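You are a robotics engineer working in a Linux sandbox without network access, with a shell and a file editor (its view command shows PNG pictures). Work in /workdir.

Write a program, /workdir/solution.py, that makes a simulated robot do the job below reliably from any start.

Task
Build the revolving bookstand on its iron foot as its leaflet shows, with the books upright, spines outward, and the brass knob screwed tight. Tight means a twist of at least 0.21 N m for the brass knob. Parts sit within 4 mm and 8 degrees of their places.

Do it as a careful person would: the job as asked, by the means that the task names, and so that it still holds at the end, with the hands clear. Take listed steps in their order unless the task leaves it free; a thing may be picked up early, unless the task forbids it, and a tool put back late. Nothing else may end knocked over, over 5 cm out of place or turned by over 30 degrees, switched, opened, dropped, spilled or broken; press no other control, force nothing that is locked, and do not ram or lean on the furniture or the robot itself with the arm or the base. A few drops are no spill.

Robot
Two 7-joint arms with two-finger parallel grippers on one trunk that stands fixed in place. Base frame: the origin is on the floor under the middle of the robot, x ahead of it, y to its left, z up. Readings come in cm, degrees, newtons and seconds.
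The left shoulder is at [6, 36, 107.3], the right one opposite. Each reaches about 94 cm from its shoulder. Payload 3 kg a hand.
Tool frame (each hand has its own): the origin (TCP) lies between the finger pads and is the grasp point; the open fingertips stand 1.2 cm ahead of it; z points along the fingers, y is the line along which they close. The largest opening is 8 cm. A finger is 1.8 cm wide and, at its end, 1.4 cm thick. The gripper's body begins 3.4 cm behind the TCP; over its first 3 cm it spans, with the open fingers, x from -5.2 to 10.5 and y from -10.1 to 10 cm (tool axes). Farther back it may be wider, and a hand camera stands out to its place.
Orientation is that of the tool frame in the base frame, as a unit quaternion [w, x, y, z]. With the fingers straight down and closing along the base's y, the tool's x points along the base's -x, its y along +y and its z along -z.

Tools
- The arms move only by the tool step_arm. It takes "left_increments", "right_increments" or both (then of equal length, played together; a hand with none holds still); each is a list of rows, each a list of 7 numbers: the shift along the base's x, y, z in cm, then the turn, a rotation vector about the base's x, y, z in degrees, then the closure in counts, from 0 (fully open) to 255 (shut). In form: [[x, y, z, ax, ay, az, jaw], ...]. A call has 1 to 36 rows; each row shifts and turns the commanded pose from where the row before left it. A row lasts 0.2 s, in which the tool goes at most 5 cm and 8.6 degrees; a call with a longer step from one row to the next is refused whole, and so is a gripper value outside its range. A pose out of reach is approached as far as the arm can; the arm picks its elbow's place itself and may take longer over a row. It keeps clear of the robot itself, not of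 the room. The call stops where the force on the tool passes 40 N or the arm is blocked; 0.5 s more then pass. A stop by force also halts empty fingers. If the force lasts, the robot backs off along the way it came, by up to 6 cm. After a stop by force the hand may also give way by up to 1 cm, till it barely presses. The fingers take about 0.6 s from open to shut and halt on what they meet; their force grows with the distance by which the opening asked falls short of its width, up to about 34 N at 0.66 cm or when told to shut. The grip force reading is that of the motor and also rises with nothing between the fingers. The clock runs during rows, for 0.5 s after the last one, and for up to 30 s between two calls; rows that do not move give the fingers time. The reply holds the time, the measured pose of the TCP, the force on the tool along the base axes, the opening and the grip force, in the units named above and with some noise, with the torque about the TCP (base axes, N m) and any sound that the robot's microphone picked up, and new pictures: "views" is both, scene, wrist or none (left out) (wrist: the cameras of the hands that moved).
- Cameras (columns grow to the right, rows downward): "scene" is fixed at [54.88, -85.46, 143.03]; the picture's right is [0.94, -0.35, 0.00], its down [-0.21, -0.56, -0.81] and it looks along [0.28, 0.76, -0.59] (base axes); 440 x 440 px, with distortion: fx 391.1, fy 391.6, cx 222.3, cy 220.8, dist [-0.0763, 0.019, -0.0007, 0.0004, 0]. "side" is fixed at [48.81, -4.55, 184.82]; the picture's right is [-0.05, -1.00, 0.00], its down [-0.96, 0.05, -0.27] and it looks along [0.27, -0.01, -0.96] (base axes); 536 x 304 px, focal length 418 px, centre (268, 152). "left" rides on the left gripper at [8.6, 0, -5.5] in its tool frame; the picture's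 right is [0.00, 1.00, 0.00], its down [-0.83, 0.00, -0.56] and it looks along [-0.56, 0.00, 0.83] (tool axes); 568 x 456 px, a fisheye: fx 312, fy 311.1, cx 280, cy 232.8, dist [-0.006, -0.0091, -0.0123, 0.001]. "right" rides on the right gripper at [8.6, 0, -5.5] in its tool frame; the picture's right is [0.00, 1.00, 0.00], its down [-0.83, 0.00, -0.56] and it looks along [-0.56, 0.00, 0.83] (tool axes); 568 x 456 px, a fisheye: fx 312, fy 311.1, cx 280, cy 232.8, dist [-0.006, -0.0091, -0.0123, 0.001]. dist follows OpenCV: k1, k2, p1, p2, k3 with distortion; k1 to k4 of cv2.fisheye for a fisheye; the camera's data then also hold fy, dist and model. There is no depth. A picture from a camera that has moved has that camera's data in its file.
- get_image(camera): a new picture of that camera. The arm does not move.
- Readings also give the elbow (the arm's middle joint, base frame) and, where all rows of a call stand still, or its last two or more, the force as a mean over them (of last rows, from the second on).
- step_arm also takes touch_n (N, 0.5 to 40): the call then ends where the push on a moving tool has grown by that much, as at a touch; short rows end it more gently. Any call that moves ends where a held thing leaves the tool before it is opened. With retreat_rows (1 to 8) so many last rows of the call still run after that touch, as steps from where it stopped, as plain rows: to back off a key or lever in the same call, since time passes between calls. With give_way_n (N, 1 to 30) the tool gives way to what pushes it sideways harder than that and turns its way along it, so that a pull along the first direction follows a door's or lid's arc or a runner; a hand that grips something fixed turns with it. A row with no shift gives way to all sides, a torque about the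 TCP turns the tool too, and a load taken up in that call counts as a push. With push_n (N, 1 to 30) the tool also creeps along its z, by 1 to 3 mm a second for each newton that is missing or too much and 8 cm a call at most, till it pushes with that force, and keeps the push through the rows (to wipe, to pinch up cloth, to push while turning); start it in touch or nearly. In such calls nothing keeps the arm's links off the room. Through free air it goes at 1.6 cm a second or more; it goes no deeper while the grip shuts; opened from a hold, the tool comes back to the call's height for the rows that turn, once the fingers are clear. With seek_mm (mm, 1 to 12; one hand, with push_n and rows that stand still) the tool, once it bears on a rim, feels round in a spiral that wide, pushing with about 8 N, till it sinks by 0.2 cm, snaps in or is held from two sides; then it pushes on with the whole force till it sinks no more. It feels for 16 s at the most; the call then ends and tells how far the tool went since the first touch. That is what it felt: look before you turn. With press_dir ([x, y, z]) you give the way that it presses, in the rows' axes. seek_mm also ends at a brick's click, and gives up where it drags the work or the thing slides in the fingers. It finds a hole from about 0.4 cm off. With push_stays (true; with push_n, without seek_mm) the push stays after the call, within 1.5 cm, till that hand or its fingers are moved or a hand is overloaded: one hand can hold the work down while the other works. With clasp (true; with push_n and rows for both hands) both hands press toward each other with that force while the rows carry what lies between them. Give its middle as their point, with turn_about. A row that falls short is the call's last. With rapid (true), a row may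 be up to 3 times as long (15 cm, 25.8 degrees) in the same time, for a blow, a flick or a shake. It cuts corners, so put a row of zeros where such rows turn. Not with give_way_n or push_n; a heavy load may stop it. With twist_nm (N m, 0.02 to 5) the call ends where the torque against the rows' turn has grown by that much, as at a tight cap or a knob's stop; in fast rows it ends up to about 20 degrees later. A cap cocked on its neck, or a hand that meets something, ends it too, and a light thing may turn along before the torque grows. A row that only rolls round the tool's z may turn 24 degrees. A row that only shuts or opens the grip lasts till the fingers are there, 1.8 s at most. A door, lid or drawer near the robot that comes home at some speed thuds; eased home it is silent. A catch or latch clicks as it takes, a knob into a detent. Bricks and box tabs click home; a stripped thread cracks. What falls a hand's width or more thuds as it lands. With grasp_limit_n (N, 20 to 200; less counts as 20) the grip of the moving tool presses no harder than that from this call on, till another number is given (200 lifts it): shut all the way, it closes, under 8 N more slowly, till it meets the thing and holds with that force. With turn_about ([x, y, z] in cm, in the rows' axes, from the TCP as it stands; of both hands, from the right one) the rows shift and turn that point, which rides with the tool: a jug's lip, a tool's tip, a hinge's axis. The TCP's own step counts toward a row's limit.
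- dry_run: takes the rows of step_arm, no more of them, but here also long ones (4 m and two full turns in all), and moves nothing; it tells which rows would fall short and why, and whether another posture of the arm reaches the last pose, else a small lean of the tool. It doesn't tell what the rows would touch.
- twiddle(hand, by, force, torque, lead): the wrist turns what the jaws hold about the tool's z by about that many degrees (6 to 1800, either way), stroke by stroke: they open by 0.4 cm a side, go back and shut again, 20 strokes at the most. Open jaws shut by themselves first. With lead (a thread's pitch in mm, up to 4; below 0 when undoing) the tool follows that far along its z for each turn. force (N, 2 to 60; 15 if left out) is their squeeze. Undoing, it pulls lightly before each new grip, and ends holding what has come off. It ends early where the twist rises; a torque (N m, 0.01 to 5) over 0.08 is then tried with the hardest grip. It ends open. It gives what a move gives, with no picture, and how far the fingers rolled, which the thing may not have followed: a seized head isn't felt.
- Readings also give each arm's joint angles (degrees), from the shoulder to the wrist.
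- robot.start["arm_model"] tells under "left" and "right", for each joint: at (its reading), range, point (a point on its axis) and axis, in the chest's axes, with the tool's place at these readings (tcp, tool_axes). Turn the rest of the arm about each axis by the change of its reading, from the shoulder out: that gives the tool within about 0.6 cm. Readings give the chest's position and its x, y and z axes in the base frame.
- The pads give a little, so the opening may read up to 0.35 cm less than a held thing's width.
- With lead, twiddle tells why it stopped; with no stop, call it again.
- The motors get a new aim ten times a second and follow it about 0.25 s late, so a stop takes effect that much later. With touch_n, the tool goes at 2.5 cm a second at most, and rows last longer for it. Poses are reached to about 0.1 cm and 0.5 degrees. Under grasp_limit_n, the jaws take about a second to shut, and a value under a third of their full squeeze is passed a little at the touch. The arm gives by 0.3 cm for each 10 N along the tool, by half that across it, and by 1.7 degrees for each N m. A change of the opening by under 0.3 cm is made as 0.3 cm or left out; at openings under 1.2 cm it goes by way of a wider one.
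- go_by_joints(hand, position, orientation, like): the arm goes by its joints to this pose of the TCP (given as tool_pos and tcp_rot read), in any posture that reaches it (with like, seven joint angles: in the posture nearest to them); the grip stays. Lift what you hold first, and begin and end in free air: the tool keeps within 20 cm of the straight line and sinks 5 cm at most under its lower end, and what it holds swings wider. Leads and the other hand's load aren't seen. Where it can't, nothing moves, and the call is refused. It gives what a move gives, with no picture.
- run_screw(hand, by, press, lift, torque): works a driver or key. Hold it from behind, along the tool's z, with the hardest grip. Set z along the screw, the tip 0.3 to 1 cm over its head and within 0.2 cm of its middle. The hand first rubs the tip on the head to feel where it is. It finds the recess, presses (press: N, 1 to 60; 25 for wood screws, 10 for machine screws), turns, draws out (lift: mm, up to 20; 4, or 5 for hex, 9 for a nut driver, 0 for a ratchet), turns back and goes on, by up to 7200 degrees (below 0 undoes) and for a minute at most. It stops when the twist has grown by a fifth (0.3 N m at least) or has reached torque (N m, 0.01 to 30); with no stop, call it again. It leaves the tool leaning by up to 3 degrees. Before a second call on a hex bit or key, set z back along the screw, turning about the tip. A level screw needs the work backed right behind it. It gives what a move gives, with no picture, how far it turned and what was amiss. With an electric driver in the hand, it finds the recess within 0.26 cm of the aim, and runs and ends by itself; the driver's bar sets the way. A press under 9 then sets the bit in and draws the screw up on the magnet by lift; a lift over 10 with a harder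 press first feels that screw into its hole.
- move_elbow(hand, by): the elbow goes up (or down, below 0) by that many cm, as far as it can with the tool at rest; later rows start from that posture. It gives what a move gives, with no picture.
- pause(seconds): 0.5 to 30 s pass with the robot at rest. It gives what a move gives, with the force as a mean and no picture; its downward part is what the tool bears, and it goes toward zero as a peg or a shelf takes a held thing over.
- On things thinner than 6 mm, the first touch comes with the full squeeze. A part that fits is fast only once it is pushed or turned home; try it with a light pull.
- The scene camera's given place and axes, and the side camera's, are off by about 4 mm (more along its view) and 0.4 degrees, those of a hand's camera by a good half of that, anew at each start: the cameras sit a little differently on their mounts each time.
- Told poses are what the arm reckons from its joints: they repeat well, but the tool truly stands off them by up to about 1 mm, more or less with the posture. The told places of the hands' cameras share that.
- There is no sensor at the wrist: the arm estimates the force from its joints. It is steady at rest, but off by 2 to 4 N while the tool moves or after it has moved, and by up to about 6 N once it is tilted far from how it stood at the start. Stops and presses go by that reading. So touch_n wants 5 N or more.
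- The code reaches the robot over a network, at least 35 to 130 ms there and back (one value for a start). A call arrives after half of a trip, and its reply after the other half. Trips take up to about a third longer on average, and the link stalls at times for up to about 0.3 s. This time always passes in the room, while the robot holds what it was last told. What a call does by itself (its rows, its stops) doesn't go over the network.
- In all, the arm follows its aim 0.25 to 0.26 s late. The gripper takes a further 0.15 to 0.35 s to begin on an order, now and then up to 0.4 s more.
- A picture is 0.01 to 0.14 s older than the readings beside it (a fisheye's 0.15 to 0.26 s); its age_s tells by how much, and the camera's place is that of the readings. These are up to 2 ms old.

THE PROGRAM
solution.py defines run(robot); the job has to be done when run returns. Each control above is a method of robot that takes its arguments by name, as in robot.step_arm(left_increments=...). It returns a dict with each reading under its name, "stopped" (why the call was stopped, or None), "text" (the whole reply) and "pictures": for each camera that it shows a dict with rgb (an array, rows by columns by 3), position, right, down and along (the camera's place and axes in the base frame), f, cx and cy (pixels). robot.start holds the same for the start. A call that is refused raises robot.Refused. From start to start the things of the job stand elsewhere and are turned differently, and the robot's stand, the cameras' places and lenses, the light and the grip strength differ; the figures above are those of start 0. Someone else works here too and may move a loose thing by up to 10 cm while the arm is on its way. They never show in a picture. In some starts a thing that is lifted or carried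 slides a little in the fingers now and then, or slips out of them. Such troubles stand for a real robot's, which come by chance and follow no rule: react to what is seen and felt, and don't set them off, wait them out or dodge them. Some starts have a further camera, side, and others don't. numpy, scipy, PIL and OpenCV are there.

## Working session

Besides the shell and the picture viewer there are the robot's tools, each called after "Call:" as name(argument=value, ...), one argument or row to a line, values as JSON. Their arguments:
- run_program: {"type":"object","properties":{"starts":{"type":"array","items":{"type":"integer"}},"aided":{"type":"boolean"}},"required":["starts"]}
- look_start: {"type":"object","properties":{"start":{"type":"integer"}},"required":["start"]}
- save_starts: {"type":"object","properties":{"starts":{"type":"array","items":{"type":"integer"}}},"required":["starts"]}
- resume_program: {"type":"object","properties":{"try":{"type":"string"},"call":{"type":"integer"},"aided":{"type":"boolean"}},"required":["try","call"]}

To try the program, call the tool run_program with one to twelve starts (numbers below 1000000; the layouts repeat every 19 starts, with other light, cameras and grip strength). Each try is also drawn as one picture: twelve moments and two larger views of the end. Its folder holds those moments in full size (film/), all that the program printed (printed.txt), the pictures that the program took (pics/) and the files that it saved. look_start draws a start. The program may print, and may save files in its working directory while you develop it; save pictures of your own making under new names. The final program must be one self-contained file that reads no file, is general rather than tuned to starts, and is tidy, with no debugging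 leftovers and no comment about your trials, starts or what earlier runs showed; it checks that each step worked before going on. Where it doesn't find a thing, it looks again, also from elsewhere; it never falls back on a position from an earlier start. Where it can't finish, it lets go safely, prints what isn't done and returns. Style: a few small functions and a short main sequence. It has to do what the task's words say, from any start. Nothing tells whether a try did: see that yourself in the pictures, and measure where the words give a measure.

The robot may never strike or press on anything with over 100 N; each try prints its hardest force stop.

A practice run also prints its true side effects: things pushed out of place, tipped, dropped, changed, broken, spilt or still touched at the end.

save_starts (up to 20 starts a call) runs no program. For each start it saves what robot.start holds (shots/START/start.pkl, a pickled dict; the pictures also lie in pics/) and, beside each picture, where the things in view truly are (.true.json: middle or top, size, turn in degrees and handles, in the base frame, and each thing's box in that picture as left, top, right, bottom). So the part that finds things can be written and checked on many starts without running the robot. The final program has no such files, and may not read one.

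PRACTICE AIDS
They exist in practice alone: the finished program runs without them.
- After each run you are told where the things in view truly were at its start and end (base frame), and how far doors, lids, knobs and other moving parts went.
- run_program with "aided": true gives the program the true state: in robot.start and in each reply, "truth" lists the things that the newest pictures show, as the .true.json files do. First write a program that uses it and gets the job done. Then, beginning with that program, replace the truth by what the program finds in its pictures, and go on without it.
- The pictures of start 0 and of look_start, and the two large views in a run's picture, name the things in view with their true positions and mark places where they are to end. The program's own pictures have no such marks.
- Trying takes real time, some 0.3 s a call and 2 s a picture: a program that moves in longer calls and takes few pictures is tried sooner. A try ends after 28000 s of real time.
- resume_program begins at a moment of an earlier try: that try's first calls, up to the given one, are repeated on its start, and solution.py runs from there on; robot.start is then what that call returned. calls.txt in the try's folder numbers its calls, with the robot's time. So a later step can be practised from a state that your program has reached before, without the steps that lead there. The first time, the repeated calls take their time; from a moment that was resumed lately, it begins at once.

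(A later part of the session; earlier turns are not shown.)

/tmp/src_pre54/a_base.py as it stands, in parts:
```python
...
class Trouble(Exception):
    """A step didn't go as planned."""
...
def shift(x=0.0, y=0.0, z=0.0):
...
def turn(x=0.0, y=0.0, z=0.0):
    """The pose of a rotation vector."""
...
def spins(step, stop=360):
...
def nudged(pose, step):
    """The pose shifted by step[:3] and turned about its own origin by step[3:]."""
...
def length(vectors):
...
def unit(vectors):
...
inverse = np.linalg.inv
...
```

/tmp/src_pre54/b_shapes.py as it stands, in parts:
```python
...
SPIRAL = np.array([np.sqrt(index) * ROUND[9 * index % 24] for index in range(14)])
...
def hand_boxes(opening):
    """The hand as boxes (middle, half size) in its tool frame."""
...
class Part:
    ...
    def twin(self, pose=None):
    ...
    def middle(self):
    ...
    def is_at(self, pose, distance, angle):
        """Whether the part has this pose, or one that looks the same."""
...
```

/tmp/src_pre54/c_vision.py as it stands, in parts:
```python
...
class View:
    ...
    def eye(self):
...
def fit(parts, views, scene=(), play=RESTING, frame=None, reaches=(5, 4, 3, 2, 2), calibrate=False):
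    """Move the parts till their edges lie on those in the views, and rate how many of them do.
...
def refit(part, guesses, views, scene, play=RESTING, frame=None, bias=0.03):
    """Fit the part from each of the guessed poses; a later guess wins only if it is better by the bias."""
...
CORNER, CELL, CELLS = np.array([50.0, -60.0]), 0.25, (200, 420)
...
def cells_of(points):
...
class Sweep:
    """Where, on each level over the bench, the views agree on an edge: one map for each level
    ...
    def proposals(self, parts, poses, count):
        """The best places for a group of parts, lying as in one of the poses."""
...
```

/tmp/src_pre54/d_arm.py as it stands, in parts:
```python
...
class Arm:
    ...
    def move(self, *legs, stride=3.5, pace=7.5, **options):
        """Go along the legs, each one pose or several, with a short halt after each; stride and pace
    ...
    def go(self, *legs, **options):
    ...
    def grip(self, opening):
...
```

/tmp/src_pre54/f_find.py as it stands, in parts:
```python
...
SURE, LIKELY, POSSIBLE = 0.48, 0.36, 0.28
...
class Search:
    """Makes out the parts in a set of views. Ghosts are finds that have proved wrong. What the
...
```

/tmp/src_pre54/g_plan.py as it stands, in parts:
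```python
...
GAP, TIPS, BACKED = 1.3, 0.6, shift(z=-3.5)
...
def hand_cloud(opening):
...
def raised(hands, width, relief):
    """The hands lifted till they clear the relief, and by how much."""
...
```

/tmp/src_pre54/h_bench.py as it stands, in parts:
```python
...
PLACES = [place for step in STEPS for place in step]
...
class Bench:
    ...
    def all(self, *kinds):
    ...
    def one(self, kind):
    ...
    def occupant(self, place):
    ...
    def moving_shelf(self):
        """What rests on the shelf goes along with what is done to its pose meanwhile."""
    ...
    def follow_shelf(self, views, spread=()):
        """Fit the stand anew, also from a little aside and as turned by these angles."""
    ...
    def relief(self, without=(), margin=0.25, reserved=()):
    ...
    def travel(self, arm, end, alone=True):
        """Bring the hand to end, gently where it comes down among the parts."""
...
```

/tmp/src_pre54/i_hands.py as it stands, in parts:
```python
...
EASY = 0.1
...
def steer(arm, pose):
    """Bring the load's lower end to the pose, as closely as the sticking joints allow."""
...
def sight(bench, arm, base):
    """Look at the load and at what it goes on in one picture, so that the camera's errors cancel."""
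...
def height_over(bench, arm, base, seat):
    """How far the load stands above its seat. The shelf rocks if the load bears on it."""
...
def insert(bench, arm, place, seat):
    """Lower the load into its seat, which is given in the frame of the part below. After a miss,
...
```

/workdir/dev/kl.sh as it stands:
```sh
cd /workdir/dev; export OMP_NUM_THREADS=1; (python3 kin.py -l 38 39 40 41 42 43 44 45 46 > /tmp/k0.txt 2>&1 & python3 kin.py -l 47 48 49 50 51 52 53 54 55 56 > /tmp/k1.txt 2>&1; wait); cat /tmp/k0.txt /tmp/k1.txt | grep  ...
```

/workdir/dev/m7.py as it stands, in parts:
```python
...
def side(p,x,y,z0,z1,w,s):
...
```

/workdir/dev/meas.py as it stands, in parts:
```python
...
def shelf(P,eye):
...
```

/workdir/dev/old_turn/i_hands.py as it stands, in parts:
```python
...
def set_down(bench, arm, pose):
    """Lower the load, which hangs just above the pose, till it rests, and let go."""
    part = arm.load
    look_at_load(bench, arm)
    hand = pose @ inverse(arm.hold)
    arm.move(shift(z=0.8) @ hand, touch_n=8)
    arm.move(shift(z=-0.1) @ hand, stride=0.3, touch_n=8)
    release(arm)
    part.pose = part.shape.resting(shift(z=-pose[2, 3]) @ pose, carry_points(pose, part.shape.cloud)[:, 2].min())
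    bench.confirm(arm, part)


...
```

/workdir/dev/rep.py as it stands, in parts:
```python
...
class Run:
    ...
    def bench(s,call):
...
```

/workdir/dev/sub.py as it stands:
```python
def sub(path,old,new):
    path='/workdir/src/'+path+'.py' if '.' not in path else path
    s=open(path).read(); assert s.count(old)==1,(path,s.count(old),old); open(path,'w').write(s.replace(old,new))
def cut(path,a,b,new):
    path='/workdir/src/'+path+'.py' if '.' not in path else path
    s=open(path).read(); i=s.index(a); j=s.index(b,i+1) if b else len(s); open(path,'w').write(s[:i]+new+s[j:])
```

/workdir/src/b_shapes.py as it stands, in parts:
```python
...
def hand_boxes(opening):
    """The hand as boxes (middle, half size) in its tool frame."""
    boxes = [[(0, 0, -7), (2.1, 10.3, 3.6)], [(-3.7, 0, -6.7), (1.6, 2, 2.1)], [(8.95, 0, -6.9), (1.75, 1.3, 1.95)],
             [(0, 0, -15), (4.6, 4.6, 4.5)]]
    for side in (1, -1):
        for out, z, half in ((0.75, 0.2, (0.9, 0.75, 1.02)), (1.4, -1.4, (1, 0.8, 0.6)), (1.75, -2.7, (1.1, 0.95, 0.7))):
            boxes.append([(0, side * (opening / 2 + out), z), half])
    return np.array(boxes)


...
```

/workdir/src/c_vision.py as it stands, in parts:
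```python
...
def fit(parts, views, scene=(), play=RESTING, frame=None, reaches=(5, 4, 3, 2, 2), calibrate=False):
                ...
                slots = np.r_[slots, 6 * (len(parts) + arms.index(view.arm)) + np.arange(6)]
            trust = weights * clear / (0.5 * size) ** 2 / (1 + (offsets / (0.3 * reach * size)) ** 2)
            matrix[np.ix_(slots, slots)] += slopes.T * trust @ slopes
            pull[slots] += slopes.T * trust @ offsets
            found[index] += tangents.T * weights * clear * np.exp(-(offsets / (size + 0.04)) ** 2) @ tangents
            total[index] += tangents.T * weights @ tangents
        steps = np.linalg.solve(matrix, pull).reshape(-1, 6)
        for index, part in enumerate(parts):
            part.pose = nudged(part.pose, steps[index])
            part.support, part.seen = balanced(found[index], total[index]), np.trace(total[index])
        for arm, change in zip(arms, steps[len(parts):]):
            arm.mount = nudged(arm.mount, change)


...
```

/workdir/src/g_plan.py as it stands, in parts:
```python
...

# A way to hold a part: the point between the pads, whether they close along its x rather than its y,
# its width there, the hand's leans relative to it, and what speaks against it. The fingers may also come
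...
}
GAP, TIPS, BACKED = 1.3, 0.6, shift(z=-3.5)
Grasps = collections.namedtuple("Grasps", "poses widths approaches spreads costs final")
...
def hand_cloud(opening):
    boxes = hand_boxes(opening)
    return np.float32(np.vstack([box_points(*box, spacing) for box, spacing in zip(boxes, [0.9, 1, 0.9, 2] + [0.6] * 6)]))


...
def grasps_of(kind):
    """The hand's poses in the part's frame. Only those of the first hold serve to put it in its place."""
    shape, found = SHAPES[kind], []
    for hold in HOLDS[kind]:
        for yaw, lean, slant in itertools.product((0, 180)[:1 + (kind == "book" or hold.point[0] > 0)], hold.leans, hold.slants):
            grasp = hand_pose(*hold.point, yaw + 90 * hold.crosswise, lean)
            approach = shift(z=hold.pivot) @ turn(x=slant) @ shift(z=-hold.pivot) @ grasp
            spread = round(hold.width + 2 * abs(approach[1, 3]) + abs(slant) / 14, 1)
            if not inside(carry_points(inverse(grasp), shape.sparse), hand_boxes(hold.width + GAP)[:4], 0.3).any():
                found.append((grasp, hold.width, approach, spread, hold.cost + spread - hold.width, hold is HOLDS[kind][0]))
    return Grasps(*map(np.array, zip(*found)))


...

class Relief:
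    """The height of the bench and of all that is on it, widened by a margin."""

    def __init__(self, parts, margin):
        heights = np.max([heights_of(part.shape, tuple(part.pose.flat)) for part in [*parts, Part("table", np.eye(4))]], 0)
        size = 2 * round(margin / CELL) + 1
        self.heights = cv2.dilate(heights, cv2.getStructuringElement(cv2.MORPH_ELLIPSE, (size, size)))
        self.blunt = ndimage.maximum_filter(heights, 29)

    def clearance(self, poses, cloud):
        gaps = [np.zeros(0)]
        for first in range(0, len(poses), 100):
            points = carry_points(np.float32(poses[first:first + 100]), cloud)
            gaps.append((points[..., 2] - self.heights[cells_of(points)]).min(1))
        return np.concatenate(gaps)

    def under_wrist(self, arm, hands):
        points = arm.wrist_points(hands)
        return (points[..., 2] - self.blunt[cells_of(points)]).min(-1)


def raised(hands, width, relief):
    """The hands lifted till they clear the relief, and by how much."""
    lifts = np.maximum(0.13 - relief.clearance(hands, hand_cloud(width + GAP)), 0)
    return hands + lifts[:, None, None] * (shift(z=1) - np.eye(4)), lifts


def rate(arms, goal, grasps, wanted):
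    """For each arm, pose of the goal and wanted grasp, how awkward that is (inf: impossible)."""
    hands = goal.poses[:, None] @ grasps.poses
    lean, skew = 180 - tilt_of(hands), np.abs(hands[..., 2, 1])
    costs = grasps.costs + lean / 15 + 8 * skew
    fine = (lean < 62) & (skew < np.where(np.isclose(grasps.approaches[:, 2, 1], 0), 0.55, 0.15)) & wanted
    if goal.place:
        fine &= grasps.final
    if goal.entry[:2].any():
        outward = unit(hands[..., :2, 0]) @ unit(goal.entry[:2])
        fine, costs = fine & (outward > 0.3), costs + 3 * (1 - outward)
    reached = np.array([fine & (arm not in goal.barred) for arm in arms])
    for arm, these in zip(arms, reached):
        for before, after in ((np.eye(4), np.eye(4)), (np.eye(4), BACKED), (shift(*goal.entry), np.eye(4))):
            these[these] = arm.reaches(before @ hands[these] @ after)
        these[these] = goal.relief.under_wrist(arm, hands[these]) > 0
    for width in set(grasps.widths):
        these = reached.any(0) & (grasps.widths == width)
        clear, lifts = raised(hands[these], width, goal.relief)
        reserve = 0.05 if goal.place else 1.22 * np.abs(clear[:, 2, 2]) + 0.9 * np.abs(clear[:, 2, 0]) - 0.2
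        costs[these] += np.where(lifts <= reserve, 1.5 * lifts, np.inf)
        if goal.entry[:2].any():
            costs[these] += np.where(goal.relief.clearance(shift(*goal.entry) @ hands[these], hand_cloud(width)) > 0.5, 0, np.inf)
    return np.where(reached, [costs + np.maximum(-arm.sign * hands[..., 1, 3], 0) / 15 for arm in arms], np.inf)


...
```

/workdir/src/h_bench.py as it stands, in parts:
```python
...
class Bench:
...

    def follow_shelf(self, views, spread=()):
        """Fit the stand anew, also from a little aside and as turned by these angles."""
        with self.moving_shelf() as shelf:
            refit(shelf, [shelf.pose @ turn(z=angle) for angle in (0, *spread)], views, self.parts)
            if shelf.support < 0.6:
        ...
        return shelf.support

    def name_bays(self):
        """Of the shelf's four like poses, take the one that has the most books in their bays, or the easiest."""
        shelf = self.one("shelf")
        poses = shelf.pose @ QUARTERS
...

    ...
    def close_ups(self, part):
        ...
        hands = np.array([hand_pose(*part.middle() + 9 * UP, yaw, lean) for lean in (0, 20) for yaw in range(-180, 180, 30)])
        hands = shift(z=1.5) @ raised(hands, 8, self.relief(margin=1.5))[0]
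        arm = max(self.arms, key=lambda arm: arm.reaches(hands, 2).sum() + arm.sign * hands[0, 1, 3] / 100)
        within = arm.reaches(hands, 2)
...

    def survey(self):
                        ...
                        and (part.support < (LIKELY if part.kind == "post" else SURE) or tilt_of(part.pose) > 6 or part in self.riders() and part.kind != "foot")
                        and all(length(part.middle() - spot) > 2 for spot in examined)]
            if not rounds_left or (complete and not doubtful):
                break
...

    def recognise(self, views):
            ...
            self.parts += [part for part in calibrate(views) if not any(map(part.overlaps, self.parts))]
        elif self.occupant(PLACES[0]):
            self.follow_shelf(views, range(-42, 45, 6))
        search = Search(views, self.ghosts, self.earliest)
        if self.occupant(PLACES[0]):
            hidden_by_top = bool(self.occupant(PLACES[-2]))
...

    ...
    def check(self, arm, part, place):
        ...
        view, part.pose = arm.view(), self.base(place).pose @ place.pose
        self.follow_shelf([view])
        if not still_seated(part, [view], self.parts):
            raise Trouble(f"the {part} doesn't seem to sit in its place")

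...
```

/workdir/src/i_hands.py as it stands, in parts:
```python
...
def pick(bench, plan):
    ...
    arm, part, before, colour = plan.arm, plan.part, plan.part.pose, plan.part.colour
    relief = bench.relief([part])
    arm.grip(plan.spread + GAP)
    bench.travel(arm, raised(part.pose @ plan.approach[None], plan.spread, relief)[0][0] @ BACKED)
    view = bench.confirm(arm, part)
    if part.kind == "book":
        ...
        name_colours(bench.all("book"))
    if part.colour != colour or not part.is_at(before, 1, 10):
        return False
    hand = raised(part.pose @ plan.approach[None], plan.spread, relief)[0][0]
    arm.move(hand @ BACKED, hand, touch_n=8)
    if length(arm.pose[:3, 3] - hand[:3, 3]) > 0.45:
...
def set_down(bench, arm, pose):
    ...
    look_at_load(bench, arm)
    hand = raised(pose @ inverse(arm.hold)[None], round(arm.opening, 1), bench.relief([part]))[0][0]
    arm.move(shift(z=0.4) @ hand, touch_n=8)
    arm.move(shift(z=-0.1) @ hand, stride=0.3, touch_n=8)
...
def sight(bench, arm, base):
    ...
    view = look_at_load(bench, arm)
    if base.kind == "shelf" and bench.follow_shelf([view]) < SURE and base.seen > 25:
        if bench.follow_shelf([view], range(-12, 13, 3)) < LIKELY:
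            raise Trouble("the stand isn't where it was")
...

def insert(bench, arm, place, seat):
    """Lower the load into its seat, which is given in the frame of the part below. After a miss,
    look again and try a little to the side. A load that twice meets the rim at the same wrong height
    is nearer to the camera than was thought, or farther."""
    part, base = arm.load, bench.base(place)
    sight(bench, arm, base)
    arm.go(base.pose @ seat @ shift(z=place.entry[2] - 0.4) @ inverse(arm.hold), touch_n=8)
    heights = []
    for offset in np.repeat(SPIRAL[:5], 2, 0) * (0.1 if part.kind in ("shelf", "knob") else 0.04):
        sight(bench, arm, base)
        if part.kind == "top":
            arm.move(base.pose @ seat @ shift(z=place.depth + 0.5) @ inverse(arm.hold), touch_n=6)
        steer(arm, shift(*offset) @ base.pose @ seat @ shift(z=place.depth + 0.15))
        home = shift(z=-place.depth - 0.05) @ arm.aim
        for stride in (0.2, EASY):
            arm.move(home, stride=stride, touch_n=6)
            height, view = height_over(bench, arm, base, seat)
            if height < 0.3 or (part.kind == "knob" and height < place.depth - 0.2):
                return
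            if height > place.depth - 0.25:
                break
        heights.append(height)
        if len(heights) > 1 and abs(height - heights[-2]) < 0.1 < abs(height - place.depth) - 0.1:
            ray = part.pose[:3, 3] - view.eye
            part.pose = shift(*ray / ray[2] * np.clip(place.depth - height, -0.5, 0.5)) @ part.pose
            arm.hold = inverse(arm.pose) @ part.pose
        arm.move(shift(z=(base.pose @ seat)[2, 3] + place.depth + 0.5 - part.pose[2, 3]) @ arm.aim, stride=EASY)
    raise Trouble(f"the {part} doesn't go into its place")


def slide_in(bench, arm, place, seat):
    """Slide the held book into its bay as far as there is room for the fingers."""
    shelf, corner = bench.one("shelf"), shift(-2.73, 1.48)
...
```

```bash
cd /workdir/dev && cat > _e.py <<'E'
from sub import *
# A
cut('h_bench','    def follow_shelf','    def name_bays','''    def landmark(self):
        """What shows best of the stand."""
        return self.occupant(PLACES[-2]) or self.one("shelf")

    def follow_stand(self, views, guesses=()):
        """Fit the stand anew, also from these guesses of its landmark's pose, and tell how well the views
        bear it out. Where they show little of it, it is taken to be where it was."""
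        landmark = self.landmark()
        found, others = landmark.twin(), [part for part in self.parts if part is not landmark]
        fit([found], views, others)
        if found.seen < 25:
            return SURE
        if found.support < 0.55:
            guesses = [*guesses, *(shift(*0.25 * offset) @ landmark.pose for offset in SPIRAL[1:8])]
        refit(found, [found.pose, *guesses], views, others, bias=0.06)
        with self.moving_shelf() as shelf:
            shelf.pose = found.pose @ inverse(landmark.pose) @ shelf.pose
        return found.support

    def find_stand(self, views):
        """Tells whether the stand is to be seen, however it has been turned or moved."""
        landmark = self.landmark()
        turned = landmark.pose @ turn(z=-45) @ spins(3, 90)
        if self.follow_stand(views, turned[::2]) < SURE:
            centred = shift(*-turned[0, :2, 3]) @ turned
            self.follow_stand(views, Sweep(views, []).proposals([Part(landmark.kind, np.eye(4))], centred, 6))
        return self.follow_stand(views) > LIKELY

''')
sub('h_bench','''        elif self.occupant(PLACES[0]):
            self.follow_shelf(views, range(-42, 45, 6))
        search = Search(views, self.ghosts, self.earliest)
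        if self.occupant(PLACES[0]):''','''        search = Search(views, self.ghosts, self.earliest)
        if self.occupant(PLACES[0]) and self.find_stand(views):''')
sub('h_bench','''        self.follow_shelf([view])
        if not still''','''        self.follow_stand([view])
        if not still''')
sub('h_bench','''            self.follow_shelf([view])
        before''','''            self.follow_stand([view])
        before''')
sub('i_hands','''    if base.kind == "shelf" and bench.follow_shelf([view]) < SURE and base.seen > 25:
        if bench.follow_shelf([view], range(-12, 13, 3)) < LIKELY:''','''    if base.kind == "shelf" and bench.follow_stand([view]) < SURE:
        if bench.follow_stand([view], bench.landmark().pose @ turn(z=-12) @ spins(3, 25)) < LIKELY:''')
# B
sub('c_vision','''            part.pose = nudged(part.pose, steps[index])
''','''            if not part.shape.period:
                steps[index, 3:] -= part.pose[:3, 2] * (part.pose[:3, 2] @ steps[index, 3:])
            part.pose = nudged(part.pose, steps[index])
''')
# C
sub('i_hands','''    relief = bench.relief([part])
    arm.grip(plan.spread + GAP)
    bench.travel(arm, raised(part.pose @ plan.approach[None], plan.spread, relief)[0][0] @ BACKED)
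''','''    lift = lifts(part.pose @ plan.approach[None], plan.spread, bench.relief([part]))[0]
    arm.grip(plan.spread + GAP)
    bench.travel(arm, shift(z=lift) @ part.pose @ plan.approach @ BACKED)
''')
sub('i_hands','''    if part.colour != colour or not part.is_at(before, 1, 10):
        return False
    hand = raised(part.pose @ plan.approach[None], plan.spread, relief)[0][0]
''','''    hand = shift(z=lift) @ part.pose @ plan.approach
    if part.colour != colour or not part.is_at(before, 1, 10) or lifts(hand[None], plan.spread, bench.relief([part], 0)) > 0.2:
        return False
''')
sub('i_hands','''    hand = raised(pose @ inverse(arm.hold)[None], round(arm.opening, 1), bench.relief([part]))[0][0]
''','''    hand = pose @ inverse(arm.hold)
    hand = shift(z=min(lifts(hand[None], round(arm.opening, 1), bench.relief([part], 0))[0], 1.4)) @ hand
''')
cut('g_plan','def raised','def rate','''def lifts(hands, width, relief):
    """How far the hands, open round a part of that width, have to be raised to clear the relief."""
    return np.maximum(0.13 - relief.clearance(hands, hand_cloud(width + GAP)), 0)


''')
sub('g_plan','''        clear, lifts = raised(hands[these], width, goal.relief)
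        reserve = 0.05 if goal.place else 1.22 * np.abs(clear[:, 2, 2]) + 0.9 * np.abs(clear[:, 2, 0]) - 0.2
        costs[these] += np.where(lifts <= reserve, 1.5 * lifts, np.inf)
''','''        lift = lifts(hands[these], width, goal.relief)
        reserve = 0.05 if goal.place else np.abs(hands[these][:, 2, :3]) @ (0.9, 0, 1.22) - 0.2
        costs[these] += np.where(lift <= reserve, 1.5 * lift, np.inf)
        these &= np.isfinite(costs)
        costs[these] += 3 * (goal.relief.clearance(hands[these], hand_cloud(width + GAP)[::4], 1) < -3)
''')
sub('g_plan','''        size = 2 * round(margin / CELL) + 1
        self.heights = cv2.dilate(heights, cv2.getStructuringElement(cv2.MORPH_ELLIPSE, (size, size)))
        self.blunt = ndimage.maximum_filter(heights, 29)

    def clearance(self, poses, cloud):
        gaps = [np.zeros(0)]
''','''        self.widened = functools.cache(lambda extra: cv2.dilate(heights, disc(margin + extra)))
        self.heights = self.widened(0)

    def clearance(self, poses, cloud, extra=0):
        gaps, heights = [np.zeros(0)], self.widened(extra)
''')
sub('g_plan','''self.heights[cells_of(points)]).min(1))''','''heights[cells_of(points)]).min(1))''')
sub('g_plan','''self.blunt[cells_of''','''self.widened(3.5)[cells_of''')
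sub('g_plan','''class Relief:''','''def disc(radius):
    return cv2.getStructuringElement(cv2.MORPH_ELLIPSE, (2 * round(radius / CELL) + 1,) * 2)


class Relief:''')
sub('h_bench','''        hands = shift(z=1.5) @ raised(hands, 8, self.relief(margin=1.5))[0]
''','''        hands[:, 2, 3] += 1.5 + lifts(hands, 8, self.relief(margin=1.5))
''')
# D
sub('b_shapes','''             [(0, 0, -15), (4.6, 4.6, 4.5)]]''','''             [(0, 0, -12.2), (3.2, 8.9, 3.6)], [(0, 0, -15), (4.6, 4.6, 4.7)]]''')
sub('g_plan','[0.9, 1, 0.9, 2] + [0.6] * 6','[0.9, 1, 0.9, 2, 2] + [0.6] * 6')
sub('g_plan','hand_boxes(hold.width + GAP)[:4]','hand_boxes(hold.width + GAP)[:5]')
# E
cut('g_plan','# A way to hold','GAP, TIPS','''# A way to hold a part: the point between the pads, whether they close along its x rather than its y, its
# width there, the hand's leans relative to it, what speaks against it, and whether it serves to put the part
# in its place. The fingers may also come down at a slant to the part, which swings about the pivot as they shut.
Hold = collections.namedtuple("Hold", "point crosswise width leans cost final slants pivot", defaults=(False, (0,), 0))
SLIGHT, ANY = range(-30, 31, 15), range(-180, 180, 15)
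HOLDS = {
    "foot": [Hold((0, 0, 3.7), False, 1.2, SLIGHT, 0, True)],
    "shelf": [Hold((0, 0, 11.55), False, 1.76, SLIGHT, 0, True), Hold((0, 0, 8.5), False, 3, ANY, 3)],
    "top": [Hold((0, 0, 2.4), False, 4, SLIGHT, 0, True)],
    "knob": [Hold((0, 0, 1.35), False, 3, [0], 0, True), Hold((0, 0, 1.1), False, 3, ANY, 1)],
    "divider": [Hold((0, 0, 9.4), False, 0.8, SLIGHT, 0, True, (0, -6.5, 6.5))]
    + [Hold((x, 0, z), not x, 0.8 if x else 5.6, ANY, 1) for x in (0, 2.2) for z in (4.75, 8.6)],
    "post": [Hold((0, 0, 9), False, 1.2, ANY, 0, True)]
    + [Hold((0, 0, z), False, 1.2, ANY, (12 - z) / 4, z > 7, (0, -22, 22, -45, 45), z) for z in (7.8, 6.4, 4.8, 2)],
    "book": [Hold((2.45, 0, 7), False, 3, [0], 0, True), Hold((0, 0, 6.4), False, 3, SLIGHT, 0.5)]
    + [Hold((x, 0, z), not x, 3 if x else 5.5, ANY, 1) for x in (-1.7, 0, 1.7) for z in (1.1, 3.8, 6.5)],
}
''')
sub('g_plan','hold is HOLDS[kind][0]))','hold.final))')
sub('g_plan',''' Only those of the first hold serve to put it in its place.''','')
# F
cut('i_hands','def insert','def slide_in','''def insert(bench, arm, place, seat):
    """Lower the load into its seat, which is given in the frame of the part below. After a miss, look
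    again and try a little to the side. A divider that tips the shelf has met the outer end of its slot.
    A load that twice meets the rim at the same wrong height is nearer to the camera than was thought, or farther."""
    part, base = arm.load, bench.base(place)
    sight(bench, arm, base)
    arm.go(base.pose @ seat @ shift(z=place.entry[2] - 0.4) @ inverse(arm.hold), touch_n=8)
    height, inward = np.inf, np.zeros(2)
    for offset in np.r_[SPIRAL[:1], SPIRAL[:11]] * (0.04 if part.kind in ("divider", "post") else 0.08):
        sight(bench, arm, base)
        if part.kind == "top":
            arm.move(base.pose @ seat @ shift(z=place.depth + 0.5) @ inverse(arm.hold), touch_n=6)
        steer(arm, shift(*offset + inward) @ base.pose @ seat @ shift(z=place.depth + 0.15))
        home, before = shift(z=-place.depth - 0.05) @ arm.aim, height
        for stride in (0.2, EASY):
            arm.move(home, stride=stride, touch_n=6)
            height, view = height_over(bench, arm, base, seat)
            if height < 0.3 or (part.kind == "knob" and height < place.depth - 0.2):
                return
            if height > place.depth - 0.25:
                break
        if part.kind == "divider":
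            inward += unit((base.pose - part.pose)[:2, 3]) * (0.08 if height < 0.7 else -0.4 * length(inward))
        if abs(height - before) < 0.1 and 0.2 < abs(height - place.depth) < 0.45 and part.kind != "top":
            ray = part.pose[:3, 3] - view.eye
            part.pose = shift(*ray / ray[2] * (place.depth - height)) @ part.pose
            arm.hold = inverse(arm.pose) @ part.pose
        arm.move(shift(z=(base.pose @ seat)[2, 3] + place.depth + 0.5 - part.pose[2, 3]) @ arm.aim, stride=EASY)
    raise Trouble(f"the {part} doesn't go into its place")


''')
# G
sub('h_bench','''and all(length(part.middle() - spot) > 2 for spot in examined)]
            if not rounds_left or (complete and not doubtful):''','''and all(length(part.middle() - spot) > 3 for spot in examined)][:2]
            if not rounds_left or len(views) > 36 or (complete and not doubtful):''')
E
python3 _e.py; grep -n "follow_shelf\|raised" ../src/*.py *.py | grep -v "^_e\|^x\|^t[0-9]\|^_b" | cut -c1-120; sh kl.sh | sed 's/DD Rp Rp Rp(15) Rp/DP/' | cut -c1-150
```

```text
../src/g_plan.py:83:    """How far the hands, open round a part of that width, have to be raised to clear the relief."""
k2.py:6:for a in B.arms: print(a.reaches(hands).sum(), raised(hands[:,0],3,g.relief)[1], g.entry)
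k2.py:11:print(h[0][:3,3],a.reaches(h).sum(),a.reaches(h@BACKED).sum(),raised(h,3,g.relief)[1], a.posture(h[0]@BACKED))
log.py:77:_wrap(Bench, "follow_shelf", None, lambda r, b, *a: _desc(b.one("shelf"))) if globals().get("_FS") else 0
38 cpu 39 carried 256 site [68.5 -0. ] 51 Rb~ Rfoo~ Lshe Rb~ Rb~(15) DP Lb~ Lb Rb Lb Lb Rb Rb Rb~ Rb Rb Rtop(15) Rkno
39 cpu 57 carried 279 site [69. -2.] 57 Rb~ Rb~ Rkno~(30) Rfoo~(15) Lshe(15) Rb~(15) Lb~(15) DP Lb~ Lb Lb Lb Lb Rb Rb Rb Rb~ Rb Rtop Lkno~(30) Lkno
40 cpu 39 carried 259 site [68. -4.] 146 Rb~ Lb~ Rfoo~ Lshe(15) Rb~(15) Rb~(15) DD Rp Rp Rp Rp(15) Rb Rb Lb Lb Lb Lb Rb Rb~(30) Rb Rtop Rkno
41 cpu 37 carried 255 site [69. -2.] 147 Rb~ Rb~ Rfoo~(15) Lshe Rb~ Rb~(15) DP Rb Rb Lb Lb Lb Lb Rb Rb Rtop(15) Rkno
42 cpu 46 carried 274 site [68.5 -3. ] 152 Rb~ Lb~ Rb~ Rfoo~ Lshe(15) Rb~(15) Rb~ DP Rb Rb Lb Lb~ Lb Lb Lb~ Lb Rb Rb Rtop Rkno
43 cpu 45 carried 251 site [69. -2.] 147 Rb~ Lb~ Rb~ Rfoo~(15) Lshe Rb~ Lb~(15) DP Rb Rb Lb Lb Lb Lb Rb Rb Rtop Rkno
44 cpu 39 carried 270 site [69. -2.] -33 Rb~ Rfoo~ Lshe Lb~ Rb~(30) Rb~(30) DP Lb~(15) Lb Lb Rb Rb~ Rb Rb Rb~(15) Rb Lb Lb Rtop Rkno
45 cpu 41 carried 256 site [68. -4.] -114 Rb~ Rb~ Rfoo~(30) Lshe(15) Rb~ Rb~(15) DP Rb Rb~ Rb Rb Rb Lb Lb Lb Lb Rtop Rkno
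46 cpu 41 carried 266 site [69. -2.] 57 Rb~ Rfoo~(15) Lshe Lb~ Rb~ Rb~(30) DP Lb Lb Lb Lb Rb Rb~ Rb Rb Rb Rtop(15) Rkno~(15) Rkno
47 cpu 44 carried 272 site [68.5  2. ] -132 Lb~ Rfoo~ Rb~ Lshe Rb~(30) Rb~ Lb~(30) DP Rb Rb Rb Rb Lb~ Lb Lb Lb Lb Rtop(15) Rkno
48 cpu 56 carried 296 site [68.5 -3. ] 56 Lb~ Rb~ Lkno~(15) Rfoo~(30) Lshe Lb~ Rb~ Rb~(15) DP Lb Lb~ Lb Lb Lb Rb Rb~(15) Rb Rb Rb Rtop Lkno
49 cpu 52 carried 271 site [68.5 -3. ] 57 Rb~ Rb~ Lkno~ Rfoo~(30) Lshe Lb~ Lb~(30) DP Lb Lb Lb Lb Rb Rb Rb Rb~ Rb Rtop(15) Lkno
50 cpu 56 carried 276 site [69. -2.] -121 Lb~ Rb~ Rfoo~(30) Lshe Lkno~(15) Lb~ Rb~(15) Lb~(30) DP Rb Rb Rb Rb Lb Lb Lb Lb Rtop(15) Lkno
51 cpu 43 carried 271 site [69. -2.] 57 Rb~ Rb~ Rfoo~(15) Lshe Lb~ Lb~ Rb~(15) DP Lb Lb Lb Lb Rb Rb Rb Rb Rtop Rkno
52 cpu 40 carried 261 site [69. -2.] 57 Rb~ Rb~(60) Rfoo~ Lshe Lb~ Lb~(30) DP Lb Lb Lb Lb Rb Rb Rb Rb Rtop(15) Rkno
53 cpu 53 carried 267 site [68.5 -3. ] 56 Rb~ Lb~ Rb~(30) Rb~ Rfoo~ Lshe Rb~ Rb~(15) DP Lb Lb Lb Lb Rb Rb Rb Rb Rtop(15) Lkno
54 cpu 45 carried 290 site [69. -2.] 57 Rfoo~(30) Lshe Rb~(15) Rb~ DP Lb Lb~ Lb Lb Lb~ Lb Rb Lb~ Rb Lb~ Rb Rb~ Rb Rtop(15) Rkno
55 cpu 44 carried 287 site [68.5  3. ] 46 Lb~ Rb~ Rfoo~ Lshe Rb~(30) Lb~(30) DP Lb~ Lb Lb~ Lb Lb Lb Rb Rb Rb~(30) Rb Rb Rtop(15) Rkno
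    HIT ('carry>travel', 'right', 'unreachable') 3
    HIT ('pick>travel', 'right', 'unreachable') 2
56 cpu 37 carried 258 site [69. -2.] 57 Rb~ Rfoo~ Lshe Lb~ Lb~ Rb~(15) DP Rb Lb Lb Lb Rb Rb Rb Rb Rtop Rkno
```

```bash
cd /workdir && ls && wc -l src/* && cat dev/build.sh && cat dev/t5.py
```

```text
dev
keep
log.txt
pics
runs
shots
solution.py
src
start0
v
   97 src/a_base.py
  167 src/b_shapes.py
  278 src/c_vision.py
  134 src/d_arm.py
   79 src/e_books.py
  148 src/f_find.py
  226 src/g_plan.py
  253 src/h_bench.py
  222 src/i_hands.py
  283 src/j_job.py
 1887 total
#!/bin/sh
# usage: dev/build.sh out [extra files]
out=$1; shift; cd /workdir; cat src/[a-z]_*.py "$@" > $out
_MAX_TROUBLES = 5
```

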